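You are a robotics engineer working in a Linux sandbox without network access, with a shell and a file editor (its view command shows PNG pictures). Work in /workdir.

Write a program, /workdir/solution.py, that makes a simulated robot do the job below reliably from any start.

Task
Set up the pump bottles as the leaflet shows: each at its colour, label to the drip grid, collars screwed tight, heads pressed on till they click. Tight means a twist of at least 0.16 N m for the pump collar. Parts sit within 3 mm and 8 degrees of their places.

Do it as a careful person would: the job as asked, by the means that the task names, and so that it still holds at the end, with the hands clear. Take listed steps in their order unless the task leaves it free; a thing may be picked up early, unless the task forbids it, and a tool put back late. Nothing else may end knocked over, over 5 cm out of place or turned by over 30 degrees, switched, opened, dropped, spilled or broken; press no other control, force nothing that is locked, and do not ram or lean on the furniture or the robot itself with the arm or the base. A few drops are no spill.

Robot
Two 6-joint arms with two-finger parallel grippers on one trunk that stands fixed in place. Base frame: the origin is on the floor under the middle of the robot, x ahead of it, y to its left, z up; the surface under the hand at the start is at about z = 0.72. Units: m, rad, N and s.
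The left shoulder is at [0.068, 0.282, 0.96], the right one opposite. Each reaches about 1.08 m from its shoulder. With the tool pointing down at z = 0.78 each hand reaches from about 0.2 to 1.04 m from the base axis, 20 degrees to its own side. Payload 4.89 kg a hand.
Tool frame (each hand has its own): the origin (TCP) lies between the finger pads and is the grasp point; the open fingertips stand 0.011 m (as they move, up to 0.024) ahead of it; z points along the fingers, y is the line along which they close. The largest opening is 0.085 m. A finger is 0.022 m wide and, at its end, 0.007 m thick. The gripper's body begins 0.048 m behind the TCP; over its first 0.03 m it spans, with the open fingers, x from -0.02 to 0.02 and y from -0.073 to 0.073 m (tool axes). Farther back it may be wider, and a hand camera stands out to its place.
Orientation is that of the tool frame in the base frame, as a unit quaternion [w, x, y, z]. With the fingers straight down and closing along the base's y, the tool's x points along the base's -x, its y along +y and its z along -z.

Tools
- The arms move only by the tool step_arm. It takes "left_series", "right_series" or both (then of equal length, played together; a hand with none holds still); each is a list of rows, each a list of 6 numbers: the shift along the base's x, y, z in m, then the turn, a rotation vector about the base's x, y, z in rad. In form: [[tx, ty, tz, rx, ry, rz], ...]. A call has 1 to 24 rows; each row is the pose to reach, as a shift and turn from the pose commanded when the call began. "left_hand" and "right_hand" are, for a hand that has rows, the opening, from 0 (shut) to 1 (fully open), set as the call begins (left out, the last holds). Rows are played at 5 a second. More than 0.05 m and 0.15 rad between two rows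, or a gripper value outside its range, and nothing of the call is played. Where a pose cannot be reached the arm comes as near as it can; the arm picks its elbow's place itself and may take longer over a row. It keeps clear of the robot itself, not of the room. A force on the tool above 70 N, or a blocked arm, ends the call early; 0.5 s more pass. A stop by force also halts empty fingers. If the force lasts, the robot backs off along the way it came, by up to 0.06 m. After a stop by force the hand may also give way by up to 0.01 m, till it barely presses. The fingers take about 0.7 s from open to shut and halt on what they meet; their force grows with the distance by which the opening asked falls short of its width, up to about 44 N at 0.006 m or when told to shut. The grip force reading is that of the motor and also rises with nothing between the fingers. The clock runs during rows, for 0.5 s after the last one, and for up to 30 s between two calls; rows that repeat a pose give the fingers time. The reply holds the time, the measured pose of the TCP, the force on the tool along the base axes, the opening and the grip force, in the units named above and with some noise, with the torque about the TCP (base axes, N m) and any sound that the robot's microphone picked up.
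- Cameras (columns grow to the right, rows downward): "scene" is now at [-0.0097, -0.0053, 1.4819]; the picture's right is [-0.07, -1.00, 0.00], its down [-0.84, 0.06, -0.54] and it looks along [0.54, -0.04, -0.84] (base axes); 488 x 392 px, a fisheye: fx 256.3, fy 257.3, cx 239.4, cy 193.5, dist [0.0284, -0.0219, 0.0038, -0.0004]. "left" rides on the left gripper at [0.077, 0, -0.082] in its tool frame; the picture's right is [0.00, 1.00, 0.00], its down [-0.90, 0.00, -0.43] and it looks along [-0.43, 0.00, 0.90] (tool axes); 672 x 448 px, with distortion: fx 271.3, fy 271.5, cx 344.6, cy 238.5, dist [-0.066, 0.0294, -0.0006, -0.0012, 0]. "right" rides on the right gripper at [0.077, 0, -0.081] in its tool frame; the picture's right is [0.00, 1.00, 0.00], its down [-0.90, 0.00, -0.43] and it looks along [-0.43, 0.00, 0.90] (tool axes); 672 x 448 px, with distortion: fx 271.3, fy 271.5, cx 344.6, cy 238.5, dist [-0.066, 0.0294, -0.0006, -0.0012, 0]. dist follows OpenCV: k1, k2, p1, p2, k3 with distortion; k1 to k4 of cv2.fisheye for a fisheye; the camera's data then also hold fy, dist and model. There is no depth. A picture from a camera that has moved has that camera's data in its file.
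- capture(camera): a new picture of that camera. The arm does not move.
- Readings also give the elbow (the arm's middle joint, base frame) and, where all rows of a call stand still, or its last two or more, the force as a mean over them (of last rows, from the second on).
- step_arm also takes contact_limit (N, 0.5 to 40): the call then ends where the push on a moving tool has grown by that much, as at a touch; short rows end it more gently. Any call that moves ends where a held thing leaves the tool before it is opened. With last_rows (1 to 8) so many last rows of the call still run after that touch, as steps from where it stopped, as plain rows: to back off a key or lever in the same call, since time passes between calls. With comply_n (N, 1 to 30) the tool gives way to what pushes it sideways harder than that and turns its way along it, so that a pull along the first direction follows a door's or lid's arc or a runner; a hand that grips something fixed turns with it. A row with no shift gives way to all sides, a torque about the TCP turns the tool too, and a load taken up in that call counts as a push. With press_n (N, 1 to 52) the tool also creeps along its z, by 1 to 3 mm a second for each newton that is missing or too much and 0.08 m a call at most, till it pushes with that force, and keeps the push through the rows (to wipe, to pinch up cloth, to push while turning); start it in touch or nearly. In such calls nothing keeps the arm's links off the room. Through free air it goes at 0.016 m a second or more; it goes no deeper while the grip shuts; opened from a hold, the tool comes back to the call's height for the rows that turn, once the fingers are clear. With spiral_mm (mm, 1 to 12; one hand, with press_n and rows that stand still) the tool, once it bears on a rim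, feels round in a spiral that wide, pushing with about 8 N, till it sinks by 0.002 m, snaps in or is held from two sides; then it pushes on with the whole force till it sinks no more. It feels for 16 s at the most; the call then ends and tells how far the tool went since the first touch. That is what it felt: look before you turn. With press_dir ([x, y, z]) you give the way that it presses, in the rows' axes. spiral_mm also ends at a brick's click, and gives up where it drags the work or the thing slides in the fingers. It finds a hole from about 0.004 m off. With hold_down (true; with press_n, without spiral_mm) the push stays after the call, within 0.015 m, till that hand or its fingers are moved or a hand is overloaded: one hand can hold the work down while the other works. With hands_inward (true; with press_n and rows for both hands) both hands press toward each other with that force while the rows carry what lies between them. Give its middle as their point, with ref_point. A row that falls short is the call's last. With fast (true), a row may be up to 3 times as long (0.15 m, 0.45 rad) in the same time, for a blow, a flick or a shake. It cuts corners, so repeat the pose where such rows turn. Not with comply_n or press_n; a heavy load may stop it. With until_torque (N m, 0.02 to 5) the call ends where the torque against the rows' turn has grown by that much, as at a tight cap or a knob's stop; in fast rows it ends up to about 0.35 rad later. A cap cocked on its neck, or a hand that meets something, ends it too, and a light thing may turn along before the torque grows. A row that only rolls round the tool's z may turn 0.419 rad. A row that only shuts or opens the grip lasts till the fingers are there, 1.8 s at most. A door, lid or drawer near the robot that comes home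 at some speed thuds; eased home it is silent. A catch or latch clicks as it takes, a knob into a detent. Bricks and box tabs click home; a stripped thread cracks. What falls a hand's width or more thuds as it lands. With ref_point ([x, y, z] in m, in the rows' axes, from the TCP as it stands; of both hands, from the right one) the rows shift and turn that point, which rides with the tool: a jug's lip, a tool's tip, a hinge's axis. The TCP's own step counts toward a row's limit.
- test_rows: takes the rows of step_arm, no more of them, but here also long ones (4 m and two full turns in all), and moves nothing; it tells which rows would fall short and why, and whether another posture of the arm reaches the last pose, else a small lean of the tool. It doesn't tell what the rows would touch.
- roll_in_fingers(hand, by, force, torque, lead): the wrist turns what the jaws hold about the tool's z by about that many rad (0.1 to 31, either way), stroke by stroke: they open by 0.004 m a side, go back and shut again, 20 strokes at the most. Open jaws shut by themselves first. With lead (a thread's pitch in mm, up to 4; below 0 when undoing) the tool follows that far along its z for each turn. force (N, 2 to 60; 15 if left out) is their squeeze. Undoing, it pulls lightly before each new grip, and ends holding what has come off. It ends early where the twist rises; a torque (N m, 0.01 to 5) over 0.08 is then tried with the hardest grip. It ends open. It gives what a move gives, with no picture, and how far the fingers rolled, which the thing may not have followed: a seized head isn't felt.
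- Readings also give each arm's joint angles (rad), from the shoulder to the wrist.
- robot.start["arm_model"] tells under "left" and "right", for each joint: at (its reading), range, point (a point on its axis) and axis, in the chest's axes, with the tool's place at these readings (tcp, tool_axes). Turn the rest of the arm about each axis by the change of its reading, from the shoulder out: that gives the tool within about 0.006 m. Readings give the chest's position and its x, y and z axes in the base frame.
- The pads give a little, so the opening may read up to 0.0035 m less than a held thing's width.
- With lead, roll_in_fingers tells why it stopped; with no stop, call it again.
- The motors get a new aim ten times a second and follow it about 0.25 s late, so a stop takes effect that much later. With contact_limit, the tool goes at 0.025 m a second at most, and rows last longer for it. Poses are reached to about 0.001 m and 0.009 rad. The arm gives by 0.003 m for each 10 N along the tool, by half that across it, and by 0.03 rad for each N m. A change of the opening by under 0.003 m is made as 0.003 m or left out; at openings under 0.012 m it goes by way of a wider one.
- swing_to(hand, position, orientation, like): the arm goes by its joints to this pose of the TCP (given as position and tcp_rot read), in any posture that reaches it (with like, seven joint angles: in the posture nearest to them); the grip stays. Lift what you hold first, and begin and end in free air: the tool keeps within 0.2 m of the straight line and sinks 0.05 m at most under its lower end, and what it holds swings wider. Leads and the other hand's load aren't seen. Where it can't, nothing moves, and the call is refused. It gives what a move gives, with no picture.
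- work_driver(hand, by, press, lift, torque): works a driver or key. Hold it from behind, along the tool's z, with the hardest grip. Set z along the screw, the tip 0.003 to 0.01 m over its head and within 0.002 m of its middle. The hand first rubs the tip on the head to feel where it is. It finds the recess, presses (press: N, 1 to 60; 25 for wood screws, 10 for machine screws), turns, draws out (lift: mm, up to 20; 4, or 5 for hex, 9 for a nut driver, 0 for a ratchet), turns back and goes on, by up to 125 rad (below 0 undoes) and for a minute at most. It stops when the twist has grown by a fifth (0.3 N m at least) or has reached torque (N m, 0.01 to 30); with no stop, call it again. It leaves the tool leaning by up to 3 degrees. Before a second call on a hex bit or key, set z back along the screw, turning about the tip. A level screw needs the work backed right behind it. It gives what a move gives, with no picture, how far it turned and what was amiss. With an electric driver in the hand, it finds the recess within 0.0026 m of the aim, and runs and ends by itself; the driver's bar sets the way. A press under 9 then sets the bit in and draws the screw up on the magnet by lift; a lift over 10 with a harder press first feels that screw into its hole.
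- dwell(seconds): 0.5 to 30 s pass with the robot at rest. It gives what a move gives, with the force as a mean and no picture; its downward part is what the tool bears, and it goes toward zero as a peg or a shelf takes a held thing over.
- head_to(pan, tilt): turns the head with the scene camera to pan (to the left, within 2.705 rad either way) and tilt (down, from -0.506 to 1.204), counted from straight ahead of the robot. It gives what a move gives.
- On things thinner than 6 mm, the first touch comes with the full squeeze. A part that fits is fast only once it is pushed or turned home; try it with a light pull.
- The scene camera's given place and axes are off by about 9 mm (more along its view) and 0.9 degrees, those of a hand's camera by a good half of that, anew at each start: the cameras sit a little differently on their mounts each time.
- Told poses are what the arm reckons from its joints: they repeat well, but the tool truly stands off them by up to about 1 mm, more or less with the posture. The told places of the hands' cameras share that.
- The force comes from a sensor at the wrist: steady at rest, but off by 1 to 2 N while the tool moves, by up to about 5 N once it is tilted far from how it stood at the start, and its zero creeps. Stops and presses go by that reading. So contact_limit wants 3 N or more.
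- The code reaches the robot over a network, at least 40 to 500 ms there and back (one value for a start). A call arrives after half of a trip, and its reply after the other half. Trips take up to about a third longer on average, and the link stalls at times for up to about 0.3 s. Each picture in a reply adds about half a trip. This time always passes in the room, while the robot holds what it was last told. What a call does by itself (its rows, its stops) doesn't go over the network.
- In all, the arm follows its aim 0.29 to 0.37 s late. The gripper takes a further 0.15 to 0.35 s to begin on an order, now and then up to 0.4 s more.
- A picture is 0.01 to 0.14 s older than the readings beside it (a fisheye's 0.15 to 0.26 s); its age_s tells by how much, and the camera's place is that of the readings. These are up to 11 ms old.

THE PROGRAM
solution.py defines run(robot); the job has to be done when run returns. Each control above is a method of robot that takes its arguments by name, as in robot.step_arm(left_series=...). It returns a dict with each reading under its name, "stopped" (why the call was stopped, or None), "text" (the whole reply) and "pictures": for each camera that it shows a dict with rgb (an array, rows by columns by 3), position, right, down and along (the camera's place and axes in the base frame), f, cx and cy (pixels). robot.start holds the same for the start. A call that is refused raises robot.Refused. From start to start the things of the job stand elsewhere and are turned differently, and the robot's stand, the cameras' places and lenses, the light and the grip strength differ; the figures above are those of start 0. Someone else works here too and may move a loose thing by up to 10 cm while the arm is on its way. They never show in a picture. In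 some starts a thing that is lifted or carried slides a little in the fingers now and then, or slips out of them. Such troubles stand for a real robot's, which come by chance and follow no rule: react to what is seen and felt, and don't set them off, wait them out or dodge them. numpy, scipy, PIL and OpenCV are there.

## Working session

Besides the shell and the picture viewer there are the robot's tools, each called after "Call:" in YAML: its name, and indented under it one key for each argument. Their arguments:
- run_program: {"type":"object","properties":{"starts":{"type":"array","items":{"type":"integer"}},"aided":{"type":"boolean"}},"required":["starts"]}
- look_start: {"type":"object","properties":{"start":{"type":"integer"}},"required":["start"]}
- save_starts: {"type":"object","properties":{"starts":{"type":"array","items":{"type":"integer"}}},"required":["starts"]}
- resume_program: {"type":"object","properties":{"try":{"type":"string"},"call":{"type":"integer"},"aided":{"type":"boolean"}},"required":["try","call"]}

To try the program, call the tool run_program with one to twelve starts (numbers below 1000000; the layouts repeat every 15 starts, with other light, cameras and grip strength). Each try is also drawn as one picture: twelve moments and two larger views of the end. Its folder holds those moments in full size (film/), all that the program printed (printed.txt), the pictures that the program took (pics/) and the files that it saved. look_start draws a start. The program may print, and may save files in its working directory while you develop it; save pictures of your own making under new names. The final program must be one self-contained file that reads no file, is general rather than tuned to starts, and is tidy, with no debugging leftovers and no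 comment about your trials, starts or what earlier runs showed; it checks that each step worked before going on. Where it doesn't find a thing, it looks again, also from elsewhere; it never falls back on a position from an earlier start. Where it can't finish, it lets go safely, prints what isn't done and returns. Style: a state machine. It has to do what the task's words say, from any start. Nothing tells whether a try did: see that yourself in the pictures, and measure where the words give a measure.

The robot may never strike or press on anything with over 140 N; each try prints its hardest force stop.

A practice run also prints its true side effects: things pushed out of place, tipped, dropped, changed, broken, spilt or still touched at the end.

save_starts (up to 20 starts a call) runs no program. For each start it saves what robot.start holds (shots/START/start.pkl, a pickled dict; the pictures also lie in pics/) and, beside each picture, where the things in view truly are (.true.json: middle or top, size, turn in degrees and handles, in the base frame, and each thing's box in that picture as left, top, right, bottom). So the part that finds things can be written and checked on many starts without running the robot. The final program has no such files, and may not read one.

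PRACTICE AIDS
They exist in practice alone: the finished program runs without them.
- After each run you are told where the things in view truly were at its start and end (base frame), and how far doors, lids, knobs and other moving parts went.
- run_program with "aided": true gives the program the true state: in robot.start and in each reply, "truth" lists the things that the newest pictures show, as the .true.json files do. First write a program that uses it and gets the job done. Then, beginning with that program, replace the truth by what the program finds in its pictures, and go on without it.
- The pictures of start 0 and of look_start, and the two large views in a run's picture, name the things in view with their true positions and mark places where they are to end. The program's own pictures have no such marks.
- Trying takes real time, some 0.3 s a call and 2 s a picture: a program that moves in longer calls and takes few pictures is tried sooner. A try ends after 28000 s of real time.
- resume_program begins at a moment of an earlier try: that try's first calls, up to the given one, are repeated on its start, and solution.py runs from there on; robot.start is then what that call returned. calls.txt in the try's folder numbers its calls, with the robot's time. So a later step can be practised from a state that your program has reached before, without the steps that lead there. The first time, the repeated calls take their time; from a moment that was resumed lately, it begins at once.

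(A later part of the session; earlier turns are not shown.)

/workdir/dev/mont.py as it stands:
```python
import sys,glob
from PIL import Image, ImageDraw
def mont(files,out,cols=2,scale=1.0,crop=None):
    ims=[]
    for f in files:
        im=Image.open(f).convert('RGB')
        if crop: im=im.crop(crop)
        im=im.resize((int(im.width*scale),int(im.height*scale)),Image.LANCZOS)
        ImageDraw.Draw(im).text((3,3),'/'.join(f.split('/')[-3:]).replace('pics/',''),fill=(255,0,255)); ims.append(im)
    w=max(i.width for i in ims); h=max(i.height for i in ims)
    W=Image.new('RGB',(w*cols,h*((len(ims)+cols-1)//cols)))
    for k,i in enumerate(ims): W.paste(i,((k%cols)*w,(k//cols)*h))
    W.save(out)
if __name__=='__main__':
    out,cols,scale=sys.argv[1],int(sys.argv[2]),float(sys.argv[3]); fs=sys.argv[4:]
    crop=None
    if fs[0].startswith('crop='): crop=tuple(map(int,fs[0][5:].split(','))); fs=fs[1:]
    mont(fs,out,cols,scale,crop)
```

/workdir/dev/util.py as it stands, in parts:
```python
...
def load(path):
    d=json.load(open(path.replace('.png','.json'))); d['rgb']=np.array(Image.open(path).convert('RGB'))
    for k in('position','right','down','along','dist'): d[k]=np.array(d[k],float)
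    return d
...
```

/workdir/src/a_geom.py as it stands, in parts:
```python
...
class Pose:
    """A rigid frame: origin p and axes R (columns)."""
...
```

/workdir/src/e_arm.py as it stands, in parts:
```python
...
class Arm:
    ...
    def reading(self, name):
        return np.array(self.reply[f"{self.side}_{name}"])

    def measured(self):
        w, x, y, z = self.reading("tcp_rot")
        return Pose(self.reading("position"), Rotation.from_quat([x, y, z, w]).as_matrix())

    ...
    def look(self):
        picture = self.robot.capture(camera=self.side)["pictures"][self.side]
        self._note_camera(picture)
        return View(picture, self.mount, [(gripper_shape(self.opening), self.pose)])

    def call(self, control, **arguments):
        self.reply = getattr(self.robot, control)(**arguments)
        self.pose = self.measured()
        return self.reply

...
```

View /workdir/start0/pics/000_scene.png

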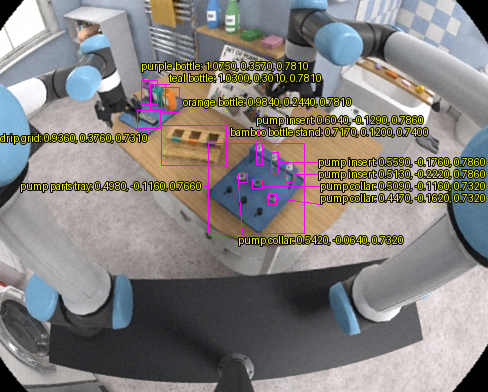

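```bash
cd /workdir && ls runs/008_start13 runs/008_start13/film; sed -n 1,12p runs/008_start13/calls.txt | cut -c1-250; cat dev/summ.py; python3 dev/summ.py | head -60
```

```text
runs/008_start13:
calls.txt
film
film.png
pics
printed.txt
solution.py

runs/008_start13/film:
00_0s.png
01_21s.png
02_43s.png
03_62s.png
04_82s.png
05_103s.png
06_132s.png
07_156s.png
08_249s.png
09_364s.png
10_455s.png
11_532s.png
1 3.1 s step_arm
2 6.7 s step_arm
3 6.8 s capture
4 9.9 s step_arm
5 10.0 s capture
6 13.2 s step_arm
7 13.3 s capture
8 16.3 s step_arm
9 16.4 s capture
10 20.7 s step_arm
11 20.8 s capture
12 22.7 s step_arm
import json,glob,pickle
for s in range(15):
    th={}
    for f in glob.glob(f'shots/{s}/pics/*.true.json'):
        for t in json.load(open(f))['things']:
            th[(t['name'],tuple(t['centre']))]=t
    d=pickle.load(open(f'shots/{s}/start.pkl','rb'))
    print('---',s,d['left_position'],d['right_position'],d['head pan, tilt'])
    for k in sorted(th):
        t=th[k]; print('  ',t['name'],t['centre'],t['size'],t['yaw'],t['foot_top_z'], {a:b for a,b in t.items() if a not in('name','centre','size','yaw','foot_top_z','box','tilt')})
--- 0 [0.6069, 0.3167, 0.9794] [0.5269, -0.1913, 1.0689] [-0.07, 1.002]
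   bamboo bottle stand [0.717, 0.12, 0.74] [0.234, 0.138, 0.04] -105.0 [0.72, 0.76] {}
   drip grid [0.936, 0.376, 0.731] [0.19, 0.036, 0.014] -129.0 [0.724, 0.738] {}
   orange bottle [0.984, 0.244, 0.781] [0.045, 0.045, 0.114] -129.0 [0.724, 0.838] {}
   pump collar [0.447, -0.162, 0.732] [0.032, 0.032, 0.017] -134.0 [0.724, 0.741] {}
   pump collar [0.509, -0.116, 0.732] [0.032, 0.032, 0.017] 106.0 [0.724, 0.741] {}
   pump collar [0.542, -0.064, 0.732] [0.032, 0.032, 0.017] -134.0 [0.724, 0.741] {}
   pump head [0.39, -0.106, 0.733] [0.021, 0.04, 0.018] -134.0 [0.724, 0.741] {}
   pump head [0.437, -0.057, 0.733] [0.021, 0.04, 0.018] -134.0 [0.724, 0.741] {}
   pump head [0.485, -0.009, 0.733] [0.021, 0.04, 0.018] -134.0 [0.724, 0.741] {}
   pump insert [0.513, -0.222, 0.786] [0.024, 0.024, 0.115] -134.0 [0.729, 0.844] {}
   pump insert [0.559, -0.176, 0.786] [0.024, 0.024, 0.115] -134.0 [0.729, 0.844] {}
   pump insert [0.604, -0.129, 0.786] [0.024, 0.024, 0.115] -134.0 [0.729, 0.844] {}
   pump parts tray [0.498, -0.116, 0.766] [0.24, 0.28, 0.093] -134.0 [0.72, 0.813] {}
   purple bottle [1.075, 0.357, 0.781] [0.045, 0.045, 0.114] -129.0 [0.724, 0.838] {}
   teal bottle [1.03, 0.301, 0.781] [0.045, 0.045, 0.114] -129.0 [0.724, 0.838] {}
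--- 1 [0.6433, 0.2572, 0.9876] [0.5296, -0.1828, 1.0146] [-0.03, 0.937]
   bamboo bottle stand [0.684, 0.075, 0.74] [0.234, 0.138, 0.04] -117.0 [0.72, 0.76] {}
   drip grid [0.905, 0.334, 0.731] [0.19, 0.036, 0.014] 44.0 [0.724, 0.738] {}
   empty bottle tray [0.922, 0.293, 0.728] [0.24, 0.28, 0.016] -134.0 [0.72, 0.736] {}
   orange bottle [0.916, 0.199, 0.781] [0.045, 0.045, 0.114] -134.0 [0.724, 0.838] {}
   pump collar [0.445, -0.167, 0.732] [0.032, 0.032, 0.017] -135.0 [0.724, 0.741] {}
   pump collar [0.494, -0.119, 0.732] [0.032, 0.032, 0.017] -135.0 [0.724, 0.741] {}
   pump collar [0.542, -0.071, 0.732] [0.032, 0.032, 0.017] -135.0 [0.724, 0.741] {}
   pump head [0.389, -0.111, 0.733] [0.021, 0.04, 0.018] -135.0 [0.724, 0.741] {}
   pump head [0.437, -0.062, 0.733] [0.021, 0.04, 0.018] -135.0 [0.724, 0.741] {}
   pump head [0.485, -0.014, 0.733] [0.021, 0.04, 0.018] -135.0 [0.724, 0.741] {}
   pump insert [0.511, -0.228, 0.786] [0.024, 0.024, 0.115] -135.0 [0.729, 0.844] {}
   pump insert [0.557, -0.182, 0.786] [0.024, 0.024, 0.115] -135.0 [0.729, 0.844] {}
   pump insert [0.603, -0.136, 0.786] [0.024, 0.024, 0.115] -135.0 [0.729, 0.844] {}
   pump parts tray [0.497, -0.122, 0.766] [0.24, 0.28, 0.093] -135.0 [0.72, 0.813] {}
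   purple bottle [1.016, 0.304, 0.781] [0.045, 0.045, 0.114] -134.0 [0.724, 0.838] {}
   teal bottle [0.966, 0.251, 0.781] [0.045, 0.045, 0.114] -134.0 [0.724, 0.838] {}
--- 2 [0.5546, 0.2824, 1.0216] [0.6935, -0.3791, 0.9909] [-0.365, 1.201]
   bamboo bottle stand [0.734, 0.083, 0.74] [0.234, 0.138, 0.04] -115.0 [0.72, 0.76] {}
   drip grid [0.957, 0.365, 0.731] [0.19, 0.036, 0.014] -139.0 [0.724, 0.738] {}
   orange bottle [0.981, 0.227, 0.781] [0.045, 0.045, 0.114] -139.0 [0.724, 0.838] {}
   pump bottle leaflet [0.963, -0.143, 0.853] [0.42, 0.193, 0.265] -138.0 [0.72, 0.985] {}
   pump collar [0.445, -0.164, 0.732] [0.032, 0.032, 0.017] -137.0 [0.724, 0.741] {}
   pump collar [0.545, -0.071, 0.732] [0.032, 0.032, 0.017] -137.0 [0.724, 0.741] {}
   pump collar [0.557, -0.124, 0.732] [0.032, 0.032, 0.017] 130.0 [0.724, 0.741] {}
   pump head [0.391, -0.105, 0.733] [0.021, 0.04, 0.018] -137.0 [0.724, 0.741] {}
   pump head [0.441, -0.059, 0.733] [0.021, 0.04, 0.018] -137.0 [0.724, 0.741] {}
   pump head [0.491, -0.013, 0.733] [0.021, 0.04, 0.018] -137.0 [0.724, 0.741] {}
   pump insert [0.509, -0.227, 0.786] [0.024, 0.024, 0.115] -137.0 [0.729, 0.844] {}
   pump insert [0.556, -0.183, 0.786] [0.024, 0.024, 0.115] -137.0 [0.729, 0.844] {}
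   pump insert [0.604, -0.139, 0.786] [0.024, 0.024, 0.115] -137.0 [0.729, 0.844] {}
   pump parts tray [0.499, -0.121, 0.766] [0.24, 0.28, 0.093] -137.0 [0.72, 0.813] {}
   purple bottle [1.091, 0.322, 0.781] [0.045, 0.045, 0.114] -139.0 [0.724, 0.838] {}
   teal bottle [1.036, 0.275, 0.781] [0.045, 0.045, 0.114] -139.0 [0.724, 0.838] {}
--- 3 [0.5316, 0.2664, 0.9688] [0.5471, -0.1215, 1.0606] [0.15, 0.841]
   bamboo bottle stand [0.767, 0.151, 0.74] [0.234, 0.138, 0.04] -136.0 [0.72, 0.76] {}
   drip grid [0.983, 0.436, 0.731] [0.19, 0.036, 0.014] -134.0 [0.724, 0.738] {}
   orange bottle [1.018, 0.3, 0.781] [0.045, 0.045, 0.114] -134.0 [0.724, 0.838] {}
   pump collar [0.519, -0.101, 0.732] [0.032, 0.032, 0.017] -132.0 [0.724, 0.741] {}
   pump collar [0.565, -0.029, 0.732] [0.032, 0.032, 0.017] -21.0 [0.724, 0.741] {}
   pump collar [0.609, 0.001, 0.732] [0.032, 0.032, 0.017] -132.0 [0.724, 0.741] {}
   pump head [0.459, -0.048, 0.733] [0.021, 0.04, 0.018] -132.0 [0.724, 0.741] {}
   pump head [0.504, 0.003, 0.733] [0.021, 0.04, 0.018] -132.0 [0.724, 0.741] {}
   pump head [0.55, 0.053, 0.733] [0.021, 0.04, 0.018] -132.0 [0.724, 0.741] {}Traceback (most recent call last):
  File "/workdir/dev/summ.py", line 10, in <module>
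    t=th[k]; print('  ',t['name'],t['centre'],t['size'],t['yaw'],t['foot_top_z'], {a:b for a,b in t.items() if a not in('name','centre','size','yaw','foot_top_z','box','tilt')})
             ~~~~~^^^^^^^^^^^^^^^^^^^^^^^^^^^^^^^^^^^^^^^^^^^^^^^^^^^^^^^^^^^^^^^^^^^^^^^^^^^^^^^^^^^^^^^^^^^^^^^^^^^^^^^^^^^^^^^^^^^^^^^^^^^^^^^^^^^^^^^^^^^^^^^^^^^^^^^^^^^^^^^
BrokenPipeError: [Errno 32] Broken pipe
```

```bash
cd /workdir && ls runs/008_start13/pics | grep png | tr '\n' ' '; echo; python3 dev/mont.py dev/m1.png 3 0.9 $(ls shots/{0,2,3,5,7,9,11,12,14}/pics/*left.png)
```

```text
000_left.png 000_right.png 000_scene.png 004_left.png 006_left.png 009_left.png 011_left.png 014_left.png 016_left.png 018_left.png 021_left.png 023_left.png 030_left.png 032_left.png 035_left.png 037_left.png 039_left.png 042_left.png 048_left.png 050_left.png 053_left.png 055_left.png 057_left.png 060_left.png 066_left.png 068_left.png 071_left.png 073_left.png 075_left.png 078_left.png 084_left.png 086_left.png 089_left.png 091_left.png 093_left.png 096_left.png 098_left.png 103_left.png 105_left.png 108_left.png 110_left.png 112_left.png 115_left.png 117_left.png 122_left.png 124_left.png 126_left.png 129_left.png 131_left.png 133_left.png 136_left.png 140_left.png 143_left.png 145_left.png 147_left.png 149_left.png 152_left.png 154_left.png 157_left.png 160_left.png 162_left.png 164_left.png 166_left.png 168_left.png 170_left.png 173_left.png 175_left.png 178_left.png 181_left.png 183_left.png 185_left.png 187_left.png 189_left.png 191_left.png 193_left.png 195_left.png 199_left.png 201_left.png 203_left.png 205_left.png 207_left.png 209_left.png 211_left.png 213_left.png 215_left.png 217_left.png 224_left.png 227_left.png 229_left.png 231_left.png 233_left.png 235_left.png 238_left.png 240_left.png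 246_left.png 249_left.png 251_left.png 253_left.png 255_left.png 258_left.png 260_left.png 262_left.png 268_left.png 271_left.png 273_left.png 
```

View /workdir/dev/m1.png

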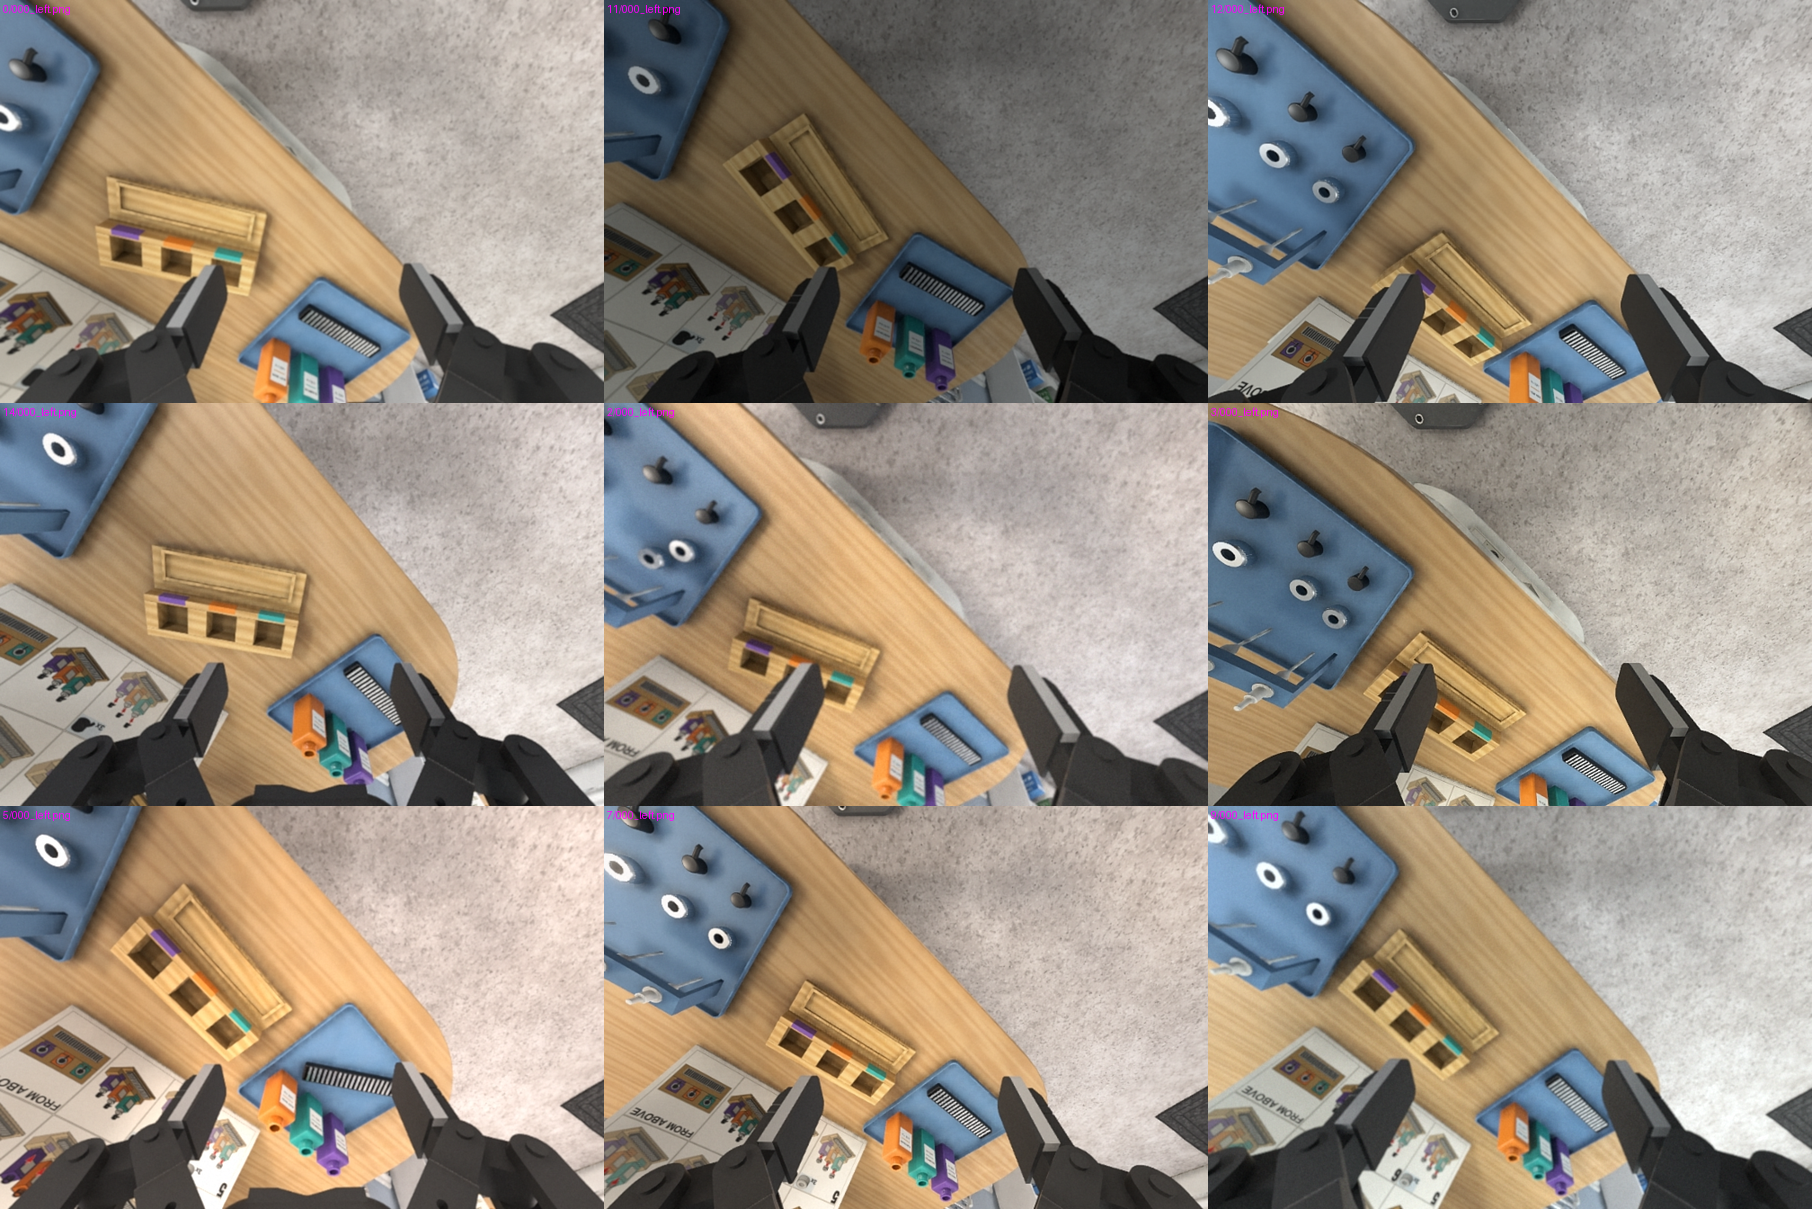

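```bash
cd /workdir && sed -n 112,140p runs/008_start13/calls.txt; sed -n 172,196p runs/008_start13/calls.txt; python3 - <<'E'
import pickle
d=pickle.load(open('shots/0/start.pkl','rb'))
print(d.keys())
for j in d['arm_model']['left']['joints'] if 'joints' in d['arm_model']['left'] else [d['arm_model']['left']]: print(j)
print(d['text'][:1500])
E
cat dev/kin.py
```

```text
112 156.1 s step_arm
113 156.2 s capture
114 159.6 s step_arm
115 161.0 s step_arm
116 162.5 s step_arm
117 162.6 s capture
118 165.8 s step_arm
119 165.9 s capture
120 167.6 s step_arm
121 167.7 s capture
122 169.3 s step_arm
123 169.4 s capture
124 170.8 s step_arm
125 170.9 s capture
126 175.0 s step_arm
127 175.1 s capture
128 178.9 s step_arm
129 179.0 s capture
130 249.2 s roll_in_fingers
131 249.3 s capture
132 273.9 s roll_in_fingers
133 273.9 s capture
134 275.4 s step_arm
135 275.5 s capture
136 279.8 s step_arm
137 279.9 s capture
138 281.5 s step_arm
139 281.6 s capture
140 283.9 s step_arm
172 438.7 s step_arm
173 438.8 s capture
174 442.2 s step_arm
175 442.3 s capture
176 444.0 s step_arm
177 444.1 s capture
178 445.7 s step_arm
179 445.8 s capture
180 447.2 s step_arm
181 447.3 s capture
182 451.4 s step_arm
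183 451.5 s capture
184 453.3 s step_arm
185 453.4 s capture
186 455.4 s step_arm
187 457.4 s step_arm
188 459.4 s step_arm
189 461.3 s step_arm
190 463.3 s step_arm
191 463.4 s capture
192 465.7 s step_arm
193 467.1 s step_arm
194 467.2 s capture
195 471.4 s step_arm
196 471.5 s capture
dict_keys(['stopped', 'text', 'clock', 'left_position', 'left_tcp_rot', 'left_ft_force', 'left_ft_torque', 'left_opening', 'left_gripper_force', 'left_joint angles', 'left_elbow', 'right_position', 'right_tcp_rot', 'right_ft_force', 'right_ft_torque', 'right_opening', 'right_gripper_force', 'right_joint angles', 'right_elbow', 'chest position', 'chest axes', 'head pan, tilt', 'pictures', 'arm_model'])
{'at': [-0.05655, 0.19094, 0.00017, 1.78896, 1.98008, 1.57045, -0.05637], 'range': [[-2.96706, 2.96706], [-1.65806, 1.95477], [0.0, 0.0], [0.03491, 2.86234], [-1.15192, 4.76475], [-2.96706, 2.96706], [-3.05433, 3.05433]], 'point': [[0.06, 0.42, 0.0], [0.0678, 0.2822, 0.0], [0.0678, 0.2822, 0.0], [0.1409, 0.4176, 0.4173], [0.5, 0.4379, 0.2613], [0.5072, 0.3111, 0.2613], [0.607, 0.3168, 0.1613]], 'axis': [[0.0, 0.0, -1.0], [-0.0566, 0.9984, 0.0], [0.0, 0.0, 0.0], [-0.0566, 0.9984, 0.0], [0.0566, -0.9984, 0.0], [0.9984, 0.0566, 0.0001], [-0.0001, 0.0003, 1.0]], 'slides': [False, False, False, False, False, False, False], 'tcp': [0.607, 0.3167, 0.0193], 'tool_axes': [[-1.0, -0.0002, -0.0001], [-0.0002, 1.0, -0.0003], [0.0001, -0.0003, -1.0]]}
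clock: 0.0
left_position: [0.6069, 0.3167, 0.9794]
left_tcp_rot: [0.0, 0.0, 1.0, 0.0]
left_ft_force: [0.1, 0.4, 0.3]
left_ft_torque: [-0.05, 0.03, 0.0]
left_opening: 0.0851
left_gripper_force: 0.0
left_joint angles: [-0.056, 0.19, 0.0, 1.789, 1.979, 1.571, -0.056]
left_elbow: [0.141, 0.4179, 1.377]
right_position: [0.5269, -0.1913, 1.0689]
right_tcp_rot: [-0.001, 0.001, 1.0, 0.0]
right_ft_force: [-0.1, 0.0, -0.3]
right_ft_torque: [0.01, -0.01, 0.01]
right_opening: 0.0851
right_gripper_force: 0.1
right_joint angles: [0.194, 0.042, 0.0, 1.717, 1.758, 1.571, 0.195]
right_elbow: [0.0761, -0.4101, 1.3849]
chest position: [0.0001, 0.0001, 0.9599]
chest axes: [[1.0, 0.0, 0.0], [0.0, 1.0, 0.0], [0.0, 0.0, 1.0]]
head pan, tilt: [-0.07, 1.002]
import numpy as np,pickle,json,glob
from scipy.spatial.transform import Rotation as Rot
d=pickle.load(open('shots/0/start.pkl','rb')); m=d['arm_model']['left']
P=np.array(m['point']);A=np.array(m['axis'])
def perp(v,a): return v-a*(v@a)
a=A[1]/np.linalg.norm(A[1])
L1=np.linalg.norm(perp(P[3]-P[1],a));L2=np.linalg.norm(perp(P[4]-P[3],a)); D4=(P[5]-P[0])@a; D5=np.linalg.norm(perp(P[6]-P[5],A[6])); D6=abs((np.array(m['tcp'])-P[5])@A[6])
def stretch(p,z):
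    w=p-z*D6-np.array([0.06,0.42,0.96])
    r=np.hypot(w[0],w[1]); az=np.arctan2(w[1],w[0])-np.arcsin(D4/r)
    a=np.array([-np.sin(az),np.cos(az),0]); e=np.cross(z,a); s=np.linalg.norm(e); e/=s
    return np.linalg.norm(perp(w-e*D5,a)),np.degrees(np.arcsin(s))
if __name__=='__main__':
    print(L1,L2,D4,D5,D6,L1+L2)
    print(stretch(np.array([0.977,0.356,0.78]),np.array([0,0,-1.])))
    for c,yaw in[((1.119,0.405),-134),((1.103,0.345),-124),((1.091,0.322),-139),((1.086,0.28),-138),((1.069,0.352),-134),((1.018,0.3),-134)]:
        print(c,yaw)
        for name,az in[('front',yaw+90),('row',yaw+180),('diag',yaw+135),('diag-15',yaw+120)]:
            o=[]
            for th in (0,20,30,40,50,60,70,80,90):
                t=np.radians(th); z=np.array([np.cos(np.radians(az))*np.sin(t),np.sin(np.radians(az))*np.sin(t),-np.cos(t)])
                o.append('%.3f'%stretch(np.array([*c,0.81]),z)[0])
            print('  ',name,o)
```

```bash
cd /workdir && cat > dev/exp2.py <<'E'
def say(a,n):
    r=a.reply; extra=[l for l in r['text'].split('\n') if not l.startswith(('left_','right_','chest','head pan','clock','left joints','right joints'))]
    print(n,'t',r['clock'],'p',(a.reading('position')*1e3).round(1),'yaw %.3f'%Pose((0,0,0),a.measured().R@np.diag([-1,1,-1])).yaw,'j6',r['left_joint angles'][-1],'F',r['left_ft_force'],'T',r['left_ft_torque'],'o',r['left_opening'],'g',r['left_gripper_force'],extra or '')
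class A2(Arm):
    def __init__(s,robot,side,reply):
        s.robot,s.side=robot,side; s.reply=reply; s.pose=s.measured(); s.mount=Pose(); s.told_mounts=[]
def roll(a,by,step=0.4,**k):
    n=int(np.ceil(abs(by)/step)); rows=[[0,0,0,0,0,-by*(i+1)/n] for i in range(n)]
    a.call('step_arm',left_series=rows+[rows[-1]]*2,**k)
def hand(a,w): a.call('step_arm',left_series=[[0]*6],left_hand=w/0.085)
def run(robot):
    a=A2(robot,'left',robot.dwell(seconds=0.5)); say(a,'start')
    total=0
    def yaw(): return a.reply['left_joint angles'][-1]
    done=False
    for stroke in range(8):
        for i in range(3):
            j=yaw(); roll(a,1.0,press_n=5,until_torque=0.08); total+=abs(yaw()-j); say(a,'roll %.2f'%total)
            if a.reply['stopped']: done=True; break
        if done: break
        hand(a,0.042); roll(a,-3.0); hand(a,0); say(a,'regrip')
    hand(a,0.042); roll(a,-1.5); hand(a,0); say(a,'regrip'); a.look()
    a.call('step_arm',left_series=[[0]*6]*6,press_n=12); say(a,'press')
    for i in range(25):
        roll(a,0.05,press_n=12); say(a,'fine %d'%i)
        if i%5==4: a.look()
        if 'heard' in a.reply['text']: break
    hand(a,0.05); a.look()
E
cat src/a_geom.py src/b_shapes.py src/c_view.py src/e_arm.py dev/exp2.py > solution.py
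```

```text
(no output)
```

Call:
resume_program:
  try: "008_start13"
  call: 129
  aided: true

```text
start 13: the program ran to its end; ended at 273 s after 63 calls; force stops 0; side effects: none; picture: runs/009_start13/film.png
truly, at the start (base frame, m): bamboo bottle stand middle [0.71, 0.115, 0.74], turned -115.0 degrees; teal bottle middle [0.975, 0.305, 0.781], turned -135.0 degrees; pump insert middle [0.568, -0.101, 0.786], turned -135.0 degrees; orange bottle middle [0.924, 0.253, 0.781], turned -135.0 degrees; pump insert middle [0.522, -0.147, 0.786], turned -135.0 degrees; purple bottle middle [1.026, 0.357, 0.781], turned -135.0 degrees; pump insert middle [0.476, -0.193, 0.786], turned -135.0 degrees; drip grid middle [0.889, 0.389, 0.731], turned -135.0 degrees; pump collar middle [0.506, -0.035, 0.732], turned -135.0 degrees; pump head middle [0.45, 0.021, 0.733], turned -135.0 degrees; pump collar middle [0.458, -0.083, 0.732], turned -135.0 degrees; pump head middle [0.402, -0.027, 0.733], turned -135.0 degrees; pump collar middle [0.41, -0.131, 0.732], turned -135.0 degrees; pump head middle [0.354, -0.075, 0.733], turned -135.0 degrees; pump bottle leaflet middle [0.884, -0.096, 0.853], turned -130.0 degrees; pump parts tray middle [0.462, -0.087, 0.766], turned -135.0 degrees
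truly, at the end (base frame, m): bamboo bottle stand middle [0.711, 0.115, 0.74], turned -115.0 degrees; teal bottle middle [0.771, 0.17, 0.789], turned -117.0 degrees; pump insert middle [0.771, 0.17, 0.819], turned -139.0 degrees; orange bottle middle [0.74, 0.102, 0.789], turned -116.0 degrees; pump insert middle [0.739, 0.101, 0.819], turned -135.0 degrees; purple bottle middle [1.026, 0.356, 0.781], turned -139.0 degrees; pump insert middle [0.652, 0.076, 0.752], turned -106.0 degrees; drip grid middle [0.89, 0.389, 0.731], turned -135.0 degrees; pump collar middle [0.771, 0.17, 0.845], turned -161.0 degrees; pump head middle [0.45, 0.021, 0.733], turned -135.0 degrees; pump collar middle [0.458, -0.083, 0.732], turned -135.0 degrees; pump head middle [0.402, -0.027, 0.733], turned -135.0 degrees; pump collar middle [0.41, -0.131, 0.732], turned -135.0 degrees; pump head middle [0.354, -0.075, 0.733], turned -135.0 degrees; empty bottle tray middle [0.932, 0.347, 0.728], turned -135.0 degrees; pump bottle leaflet middle [0.884, -0.096, 0.853], turned -130.0 degrees
.3] yaw 1.006 j6 1.164 F [-3.6, 1.3, 10.9] T [-0.02, -0.01, 0.12] o 0.0319 g 37.6 
fine 4 t 242.5 p [770.7 169.6 853.3] yaw 0.960 j6 1.119 F [-3.1, 1.2, 10.9] T [-0.03, 0.09, 0.15] o 0.0319 g 37.1 
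fine 5 t 244.0 p [770.7 169.7 853.3] yaw 0.909 j6 1.07 F [-3.8, 0.7, 11.0] T [0.04, -0.02, 0.17] o 0.0319 g 37.0 
fine 6 t 245.4 p [770.7 169.7 853.3] yaw 0.865 j6 1.025 F [-3.6, 1.0, 11.0] T [-0.02, 0.0, 0.26] o 0.0319 g 37.2 
fine 7 t 246.7 p [770.7 169.7 853.3] yaw 0.812 j6 0.97 F [-3.8, 0.8, 11.3] T [0.0, 0.0, 0.32] o 0.0319 g 37.1 
fine 8 t 248.1 p [770.7 169.7 853.3] yaw 0.766 j6 0.927 F [-4.2, 1.0, 13.8] T [-0.01, 0.01, 0.32] o 0.0319 g 36.9 
fine 9 t 249.5 p [770.7 169.7 853.3] yaw 0.711 j6 0.871 F [-4.4, 1.2, 13.3] T [-0.03, -0.02, 0.31] o 0.0319 g 37.0 
fine 10 t 251.2 p [770.7 169.7 853.3] yaw 0.664 j6 0.826 F [-4.1, 1.4, 12.6] T [-0.06, 0.01, 0.3] o 0.0319 g 37.3 
fine 11 t 252.5 p [770.8 169.7 853.3] yaw 0.614 j6 0.771 F [-4.1, 1.1, 12.8] T [-0.03, 0.01, 0.33] o 0.0319 g 36.8 
fine 12 t 253.9 p [770.8 169.7 853.3] yaw 0.566 j6 0.726 F [-3.3, 0.8, 10.9] T [0.01, 0.07, 0.31] o 0.0319 g 37.2 
fine 13 t 255.3 p [770.8 169.7 853.3] yaw 0.509 j6 0.67 F [-4.0, 0.5, 11.6] T [0.06, -0.03, 0.31] o 0.0319 g 36.8 
fine 14 t 256.6 p [770.8 169.7 853.3] yaw 0.462 j6 0.623 F [-4.0, 0.6, 12.6] T [0.06, 0.04, 0.32] o 0.0319 g 37.3 
fine 15 t 258.2 p [770.8 169.7 853.3] yaw 0.417 j6 0.578 F [-3.9, 1.3, 11.9] T [-0.05, 0.06, 0.41] o 0.0319 g 37.7 
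fine 16 t 259.6 p [770.8 169.7 853.3] yaw 0.364 j6 0.522 F [-3.8, 1.9, 13.4] T [-0.14, 0.07, 0.4] o 0.0319 g 37.4 
fine 17 t 260.9 p [770.8 169.7 853.3] yaw 0.313 j6 0.473 F [-4.4, 1.3, 13.2] T [-0.05, -0.01, 0.25] o 0.0319 g 37.7 
fine 18 t 262.3 p [770.8 169.7 853.3] yaw 0.267 j6 0.428 F [-3.5, 1.4, 13.3] T [-0.06, 0.12, 0.32] o 0.0319 g 36.9 
fine 19 t 263.7 p [770.9 169.7 853.3] yaw 0.210 j6 0.37 F [-2.7, 0.8, 11.6] T [0.02, 0.14, 0.23] o 0.0319 g 36.9 
fine 20 t 265.2 p [770.9 169.7 853.3] yaw 0.168 j6 0.326 F [-3.9, 0.8, 13.1] T [0.02, 0.05, 0.33] o 0.0319 g 37.3 
fine 21 t 266.6 p [770.9 169.7 853.3] yaw 0.114 j6 0.272 F [-4.0, 0.0, 13.3] T [0.13, 0.03, 0.34] o 0.0319 g 36.8 
fine 22 t 267.9 p [770.9 169.7 853.3] yaw 0.066 j6 0.227 F [-3.9, 0.6, 13.4] T [0.04, 0.04, 0.32] o 0.0319 g 36.6 
fine 23 t 269.3 p [770.9 169.7 853.3] yaw 0.014 j6 0.173 F [-4.0, 1.1, 13.1] T [-0.03, 0.02, 0.31] o 0.0319 g 37.0 
fine 24 t 270.7 p [770.9 169.7 853.3] yaw -0.036 j6 0.122 F [-2.9, 1.1, 11.5] T [-0.07, 0.08, 0.33] o 0.0319 g 37.1
```

```bash
cd /workdir && head -42 runs/009_start13/printed.txt | cut -c1-230
```

```text
start t 180.1 p [771.2 169.7 867.2] yaw -0.441 j6 -0.281 F [-1.4, 0.9, -0.6] T [-0.13, -0.21, 0.02] o 0.0312 g 38.0 
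roll 0.99 t 182.3 p [771.1 169.6 866.4] yaw -1.436 j6 -1.276 F [-1.6, 0.4, 5.8] T [0.0, -0.02, 0.02] o 0.0312 g 37.7 
roll 2.00 t 184.1 p [770.9 169.6 865.9] yaw -2.439 j6 -2.279 F [-1.2, 1.1, 4.6] T [-0.09, 0.03, 0.05] o 0.0312 g 37.4 
roll 2.78 t 185.5 p [770.8 169.8 865.9] yaw 3.064 j6 -3.06 F [-1.5, 1.2, 5.5] T [-0.1, -0.04, 0.05] o 0.0312 g 37.7 ['left hand out of reach, approached as far as the arm can: row 3 (row 3: joint 6 at its end (1 is at the shoulder
regrip t 191.4 p [770.6 169.7 862.9] yaw -0.222 j6 -0.063 F [-0.4, 0.0, 0.8] T [0.01, -0.06, 0.01] o 0.0319 g 37.6 
roll 3.78 t 194.0 p [770.9 170.  862.4] yaw -1.223 j6 -1.065 F [-2.5, 0.9, 4.1] T [-0.07, -0.15, 0.04] o 0.0319 g 37.8 
roll 4.78 t 195.8 p [771.  170.  861.8] yaw -2.226 j6 -2.065 F [-1.9, 0.4, 5.1] T [0.04, -0.06, 0.04] o 0.0319 g 38.0 
roll 5.78 t 197.5 p [771.  169.8 861.3] yaw 3.062 j6 -3.063 F [-0.9, 1.2, 3.6] T [-0.1, -0.01, 0.04] o 0.0319 g 37.8 
regrip t 203.0 p [770.5 169.8 859.5] yaw -0.218 j6 -0.058 F [-1.0, 0.1, 0.1] T [-0.01, -0.13, 0.0] o 0.0323 g 37.6 
roll 6.79 t 205.2 p [770.9 170.1 859. ] yaw -1.223 j6 -1.065 F [-2.0, 0.0, 4.0] T [0.06, -0.11, 0.03] o 0.0323 g 37.7 
roll 7.79 t 207.0 p [771.1 170.  858.4] yaw -2.226 j6 -2.065 F [-1.1, 0.6, 5.1] T [-0.03, 0.01, 0.04] o 0.0323 g 37.9 
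roll 8.78 t 208.8 p [771.  169.7 857.9] yaw 3.060 j6 -3.063 F [0.0, 1.1, 3.7] T [-0.03, -0.22, 0.04] o 0.0323 g 37.4 
regrip t 214.9 p [770.7 169.5 855.8] yaw -0.222 j6 -0.063 F [-0.9, 0.5, -0.9] T [-0.06, -0.12, 0.0] o 0.0319 g 38.3 
roll 9.78 t 217.1 p [771.  169.9 855.2] yaw -1.223 j6 -1.063 F [-1.0, 0.9, 4.0] T [-0.09, 0.03, 0.03] o 0.0319 g 37.7 
roll 10.78 t 218.9 p [770.9 170.  855. ] yaw -2.220 j6 -2.061 F [-1.7, 0.3, 5.4] T [0.04, -0.06, 0.04] o 0.0319 g 38.4 
roll 11.78 t 220.7 p [770.9 169.8 854.5] yaw 3.066 j6 -3.06 F [-1.8, -0.1, 5.6] T [0.08, -0.06, 0.05] o 0.0319 g 37.4 
regrip t 226.8 p [770.3 169.7 853.6] yaw -0.216 j6 -0.056 F [-1.6, 0.8, 4.7] T [-0.03, -0.16, -0.04] o 0.0317 g 37.4 
roll 11.91 t 227.8 p [770.4 170.  853.7] yaw -0.340 j6 -0.182 F [-0.5, 0.4, 0.9] T [-0.02, -0.13, 0.01] o 0.0317 g 37.9 ['stopped in row 2 (left hand): the torque grew by the amount asked; the commanded pose is now the measured on
regrip t 233.4 p [770.4 169.9 853.8] yaw 1.203 j6 1.363 F [-0.4, -0.1, -1.1] T [0.04, -0.07, 0.0] o 0.0319 g 37.1 
press t 235.6 p [770.8 169.6 853.4] yaw 1.203 j6 1.363 F [-3.4, 0.8, 11.0] T [0.05, 0.04, 0.02] o 0.0319 g 37.2 
fine 0 t 236.9 p [771.1 169.7 853.4] yaw 1.155 j6 1.316 F [-1.0, 1.5, 13.4] T [0.01, 0.03, 0.08] o 0.0319 g 37.4 
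fine 1 t 238.3 p [770.9 169.5 853.4] yaw 1.107 j6 1.265 F [0.4, -0.8, 12.3] T [-0.02, 0.12, 0.09] o 0.0319 g 37.2 
fine 2 t 239.7 p [771.1 169.4 853.3] yaw 1.056 j6 1.215 F [-3.4, 0.7, 13.7] T [0.05, 0.09, 0.11] o 0.0319 g 37.4 
fine 3 t 241.1 p [770.7 169.5 853.3] yaw 1.006 j6 1.164 F [-3.6, 1.3, 10.9] T [-0.02, -0.01, 0.12] o 0.0319 g 37.6 
fine 4 t 242.5 p [770.7 169.6 853.3] yaw 0.960 j6 1.119 F [-3.1, 1.2, 10.9] T [-0.03, 0.09, 0.15] o 0.0319 g 37.1 
fine 5 t 244.0 p [770.7 169.7 853.3] yaw 0.909 j6 1.07 F [-3.8, 0.7, 11.0] T [0.04, -0.02, 0.17] o 0.0319 g 37.0 
fine 6 t 245.4 p [770.7 169.7 853.3] yaw 0.865 j6 1.025 F [-3.6, 1.0, 11.0] T [-0.02, 0.0, 0.26] o 0.0319 g 37.2 
fine 7 t 246.7 p [770.7 169.7 853.3] yaw 0.812 j6 0.97 F [-3.8, 0.8, 11.3] T [0.0, 0.0, 0.32] o 0.0319 g 37.1 
fine 8 t 248.1 p [770.7 169.7 853.3] yaw 0.766 j6 0.927 F [-4.2, 1.0, 13.8] T [-0.01, 0.01, 0.32] o 0.0319 g 36.9 
fine 9 t 249.5 p [770.7 169.7 853.3] yaw 0.711 j6 0.871 F [-4.4, 1.2, 13.3] T [-0.03, -0.02, 0.31] o 0.0319 g 37.0 
fine 10 t 251.2 p [770.7 169.7 853.3] yaw 0.664 j6 0.826 F [-4.1, 1.4, 12.6] T [-0.06, 0.01, 0.3] o 0.0319 g 37.3 
fine 11 t 252.5 p [770.8 169.7 853.3] yaw 0.614 j6 0.771 F [-4.1, 1.1, 12.8] T [-0.03, 0.01, 0.33] o 0.0319 g 36.8 
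fine 12 t 253.9 p [770.8 169.7 853.3] yaw 0.566 j6 0.726 F [-3.3, 0.8, 10.9] T [0.01, 0.07, 0.31] o 0.0319 g 37.2 
fine 13 t 255.3 p [770.8 169.7 853.3] yaw 0.509 j6 0.67 F [-4.0, 0.5, 11.6] T [0.06, -0.03, 0.31] o 0.0319 g 36.8 
fine 14 t 256.6 p [770.8 169.7 853.3] yaw 0.462 j6 0.623 F [-4.0, 0.6, 12.6] T [0.06, 0.04, 0.32] o 0.0319 g 37.3 
fine 15 t 258.2 p [770.8 169.7 853.3] yaw 0.417 j6 0.578 F [-3.9, 1.3, 11.9] T [-0.05, 0.06, 0.41] o 0.0319 g 37.7 
fine 16 t 259.6 p [770.8 169.7 853.3] yaw 0.364 j6 0.522 F [-3.8, 1.9, 13.4] T [-0.14, 0.07, 0.4] o 0.0319 g 37.4 
fine 17 t 260.9 p [770.8 169.7 853.3] yaw 0.313 j6 0.473 F [-4.4, 1.3, 13.2] T [-0.05, -0.01, 0.25] o 0.0319 g 37.7 
fine 18 t 262.3 p [770.8 169.7 853.3] yaw 0.267 j6 0.428 F [-3.5, 1.4, 13.3] T [-0.06, 0.12, 0.32] o 0.0319 g 36.9 
fine 19 t 263.7 p [770.9 169.7 853.3] yaw 0.210 j6 0.37 F [-2.7, 0.8, 11.6] T [0.02, 0.14, 0.23] o 0.0319 g 36.9 
fine 20 t 265.2 p [770.9 169.7 853.3] yaw 0.168 j6 0.326 F [-3.9, 0.8, 13.1] T [0.02, 0.05, 0.33] o 0.0319 g 37.3 
fine 21 t 266.6 p [770.9 169.7 853.3] yaw 0.114 j6 0.272 F [-4.0, 0.0, 13.3] T [0.13, 0.03, 0.34] o 0.0319 g 36.8 
```

```bash
cd /workdir && python3 - <<'E'
s=open('dev/exp2.py').read()
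s=s[:s.index('def roll')]+'''def roll(a,by,dz=0,step=0.4,**k):
    n=int(np.ceil(abs(by)/step)); rows=[[0,0,dz*(i+1)/n,0,0,-by*(i+1)/n] for i in range(n)]
    a.call('step_arm',left_series=rows+[rows[-1]]*2,**k)
def hand(a,w): a.call('step_arm',left_series=[[0]*6],left_hand=w/0.085)
def run(robot):
    a=A2(robot,'left',robot.dwell(seconds=0.5)); say(a,'start')
    total=0; L=0.003/2/np.pi
    def yaw(): return a.reply['left_joint angles'][-1]
    for stroke in range(8):
        j=yaw(); by=j+2.6; roll(a,by,-by*L-0.0005,until_torque=0.08); total+=abs(yaw()-j); say(a,'roll %.2f'%total); a.look()
        if a.reply['stopped']: break
        z=a.reading('position')[2]+(0.002 if stroke==0 else 0)
        hand(a,0.042); roll(a,yaw()-2.6,z-a.reading('position')[2]); hand(a,0); say(a,'regrip')
    z=a.reading('position')[2]
    hand(a,0.042); say(a,'open'); roll(a,yaw()-1.5,z-a.reading('position')[2]); hand(a,0); say(a,'regrip'); a.look()
    a.call('step_arm',left_series=[[0,0,-0.004,0,0,0]]*3); say(a,'press')
    for i in range(30):
        roll(a,0.03); say(a,'fine %d'%i)
        if i%5==4: a.look()
        if 'heard' in a.reply['text']: break
    roll(a,0,0.004); say(a,'eased')
    hand(a,0.05); a.look()
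'''
open('dev/exp2.py','w').write(s)
E
cat src/a_geom.py src/b_shapes.py src/c_view.py src/e_arm.py dev/exp2.py > solution.py
```

```text
(no output)
```

Call:
resume_program:
  try: "008_start13"
  call: 129
  aided: true

```text
start 13: the program crashed; ended at 280 s after 64 calls; force stops 0; side effects: pb collar0 is still touched; picture: runs/010_start13/film.png
truly, at the start (base frame, m): bamboo bottle stand middle [0.71, 0.115, 0.74], turned -115.0 degrees; teal bottle middle [0.975, 0.305, 0.781], turned -135.0 degrees; pump insert middle [0.568, -0.101, 0.786], turned -135.0 degrees; orange bottle middle [0.924, 0.253, 0.781], turned -135.0 degrees; pump insert middle [0.522, -0.147, 0.786], turned -135.0 degrees; purple bottle middle [1.026, 0.357, 0.781], turned -135.0 degrees; pump insert middle [0.476, -0.193, 0.786], turned -135.0 degrees; drip grid middle [0.889, 0.389, 0.731], turned -135.0 degrees; pump collar middle [0.506, -0.035, 0.732], turned -135.0 degrees; pump head middle [0.45, 0.021, 0.733], turned -135.0 degrees; pump collar middle [0.458, -0.083, 0.732], turned -135.0 degrees; pump head middle [0.402, -0.027, 0.733], turned -135.0 degrees; pump collar middle [0.41, -0.131, 0.732], turned -135.0 degrees; pump head middle [0.354, -0.075, 0.733], turned -135.0 degrees; pump bottle leaflet middle [0.884, -0.096, 0.853], turned -130.0 degrees; pump parts tray middle [0.462, -0.087, 0.766], turned -135.0 degrees
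truly, at the end (base frame, m): bamboo bottle stand middle [0.703, 0.125, 0.74], turned -123.0 degrees; teal bottle middle [0.771, 0.17, 0.789], turned -125.0 degrees; pump insert middle [0.77, 0.17, 0.819], turned -147.0 degrees; orange bottle middle [0.73, 0.108, 0.789], turned -124.0 degrees; pump insert middle [0.73, 0.107, 0.819], turned -143.0 degrees; purple bottle middle [1.026, 0.356, 0.781], turned -139.0 degrees; pump insert middle [0.639, 0.095, 0.752], turned -113.0 degrees; drip grid middle [0.89, 0.389, 0.731], turned -135.0 degrees; pump collar middle [0.771, 0.17, 0.842], turned -160.0 degrees; pump head middle [0.45, 0.021, 0.733], turned -135.0 degrees; pump collar middle [0.458, -0.083, 0.732], turned -135.0 degrees; pump head middle [0.402, -0.027, 0.733], turned -135.0 degrees; pump collar middle [0.41, -0.131, 0.732], turned -135.0 degrees; pump head middle [0.354, -0.075, 0.733], turned -135.0 degrees; empty bottle tray middle [0.932, 0.347, 0.728], turned -135.0 degrees; pump bottle leaflet middle [0.884, -0.096, 0.853], turned -130.0 degrees
323 g 37.7 
fine 13 t 257.4 p [770.8 169.4 858.1] yaw 0.923 j6 1.084 F [-0.8, 0.4, 4.3] T [-0.06, 0.02, 0.28] o 0.0323 g 38.2 
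fine 14 t 258.8 p [770.6 169.2 858. ] yaw 0.893 j6 1.056 F [-0.1, 0.4, 4.5] T [0.03, -0.08, 0.25] o 0.0319 g 38.0 
fine 15 t 260.3 p [770.9 169.2 857.9] yaw 0.865 j6 1.026 F [-1.7, 1.2, 4.9] T [-0.13, -0.12, 0.21] o 0.0319 g 37.5 
fine 16 t 261.7 p [770.6 169.6 857.9] yaw 0.830 j6 0.993 F [0.4, -0.8, 3.0] T [-0.02, -0.23, 0.12] o 0.0319 g 37.8 
fine 17 t 263.1 p [770.8 169.4 857.8] yaw 0.799 j6 0.96 F [0.2, 1.2, 3.0] T [-0.06, -0.17, 0.14] o 0.0317 g 37.7 
fine 18 t 264.4 p [771.  169.3 857.8] yaw 0.775 j6 0.937 F [-0.8, 0.8, 3.6] T [-0.08, 0.06, 0.31] o 0.0317 g 38.6 
fine 19 t 265.8 p [770.7 169.2 857.8] yaw 0.754 j6 0.916 F [0.8, 1.3, 3.7] T [-0.12, -0.02, 0.42] o 0.0312 g 37.9 
fine 20 t 267.3 p [770.9 169.3 857.7] yaw 0.726 j6 0.887 F [-0.6, 0.9, 4.1] T [-0.12, 0.01, 0.52] o 0.0312 g 38.2 
fine 21 t 268.7 p [770.7 169.4 857.7] yaw 0.698 j6 0.859 F [-1.5, 0.2, 4.0] T [-0.07, -0.08, 0.59] o 0.0317 g 37.8 
fine 22 t 270.1 p [770.6 169.7 857.7] yaw 0.666 j6 0.829 F [1.3, -0.8, 2.7] T [-0.04, -0.18, 0.65] o 0.0317 g 37.9 
fine 23 t 271.5 p [770.6 170.1 857.5] yaw 0.632 j6 0.794 F [0.2, 1.4, 3.6] T [0.02, -0.09, 0.52] o 0.0317 g 37.6 
fine 24 t 272.9 p [771.  170.4 857.5] yaw 0.607 j6 0.768 F [-0.9, 1.0, 3.0] T [-0.06, -0.16, 0.59] o 0.0317 g 37.7 
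fine 25 t 274.4 p [770.6 170.3 857.4] yaw 0.582 j6 0.744 F [-0.3, 0.8, 2.6] T [-0.08, -0.15, 0.69] o 0.0317 g 37.9 
fine 26 t 275.8 p [770.8 170.4 857.4] yaw 0.547 j6 0.709 F [-0.5, 0.6, 3.0] T [-0.09, -0.06, 0.58] o 0.0317 g 37.4 
fine 27 t 277.1 p [770.7 170.3 857.3] yaw 0.518 j6 0.677 F [-0.7, -0.4, 4.2] T [0.05, 0.04, 0.5] o 0.0319 g 37.9 
fine 28 t 278.5 p [770.4 170.2 857.3] yaw 0.485 j6 0.646 F [-0.2, -0.3, 3.6] T [0.07, 0.06, 0.49] o 0.0319 g 37.3 
fine 29 t 279.9 p [770.6 170.3 857.2] yaw 0.456 j6 0.616 F [-0.4, -0.2, 4.3] T [0.03, -0.04, 0.5] o 0.0319 g 37.6 
Traceback (most recent call last):
  File "solution.py", line 547, in run
    roll(a,0,0.004); say(a,'eased')
    ~~~~^^^^^^^^^^^
  File "solution.py", line 529, in roll
    a.call('step_arm',left_series=rows+[rows[-1]]*2,**k)
                                        ~~~~^^^^
IndexError: list index out of range
```

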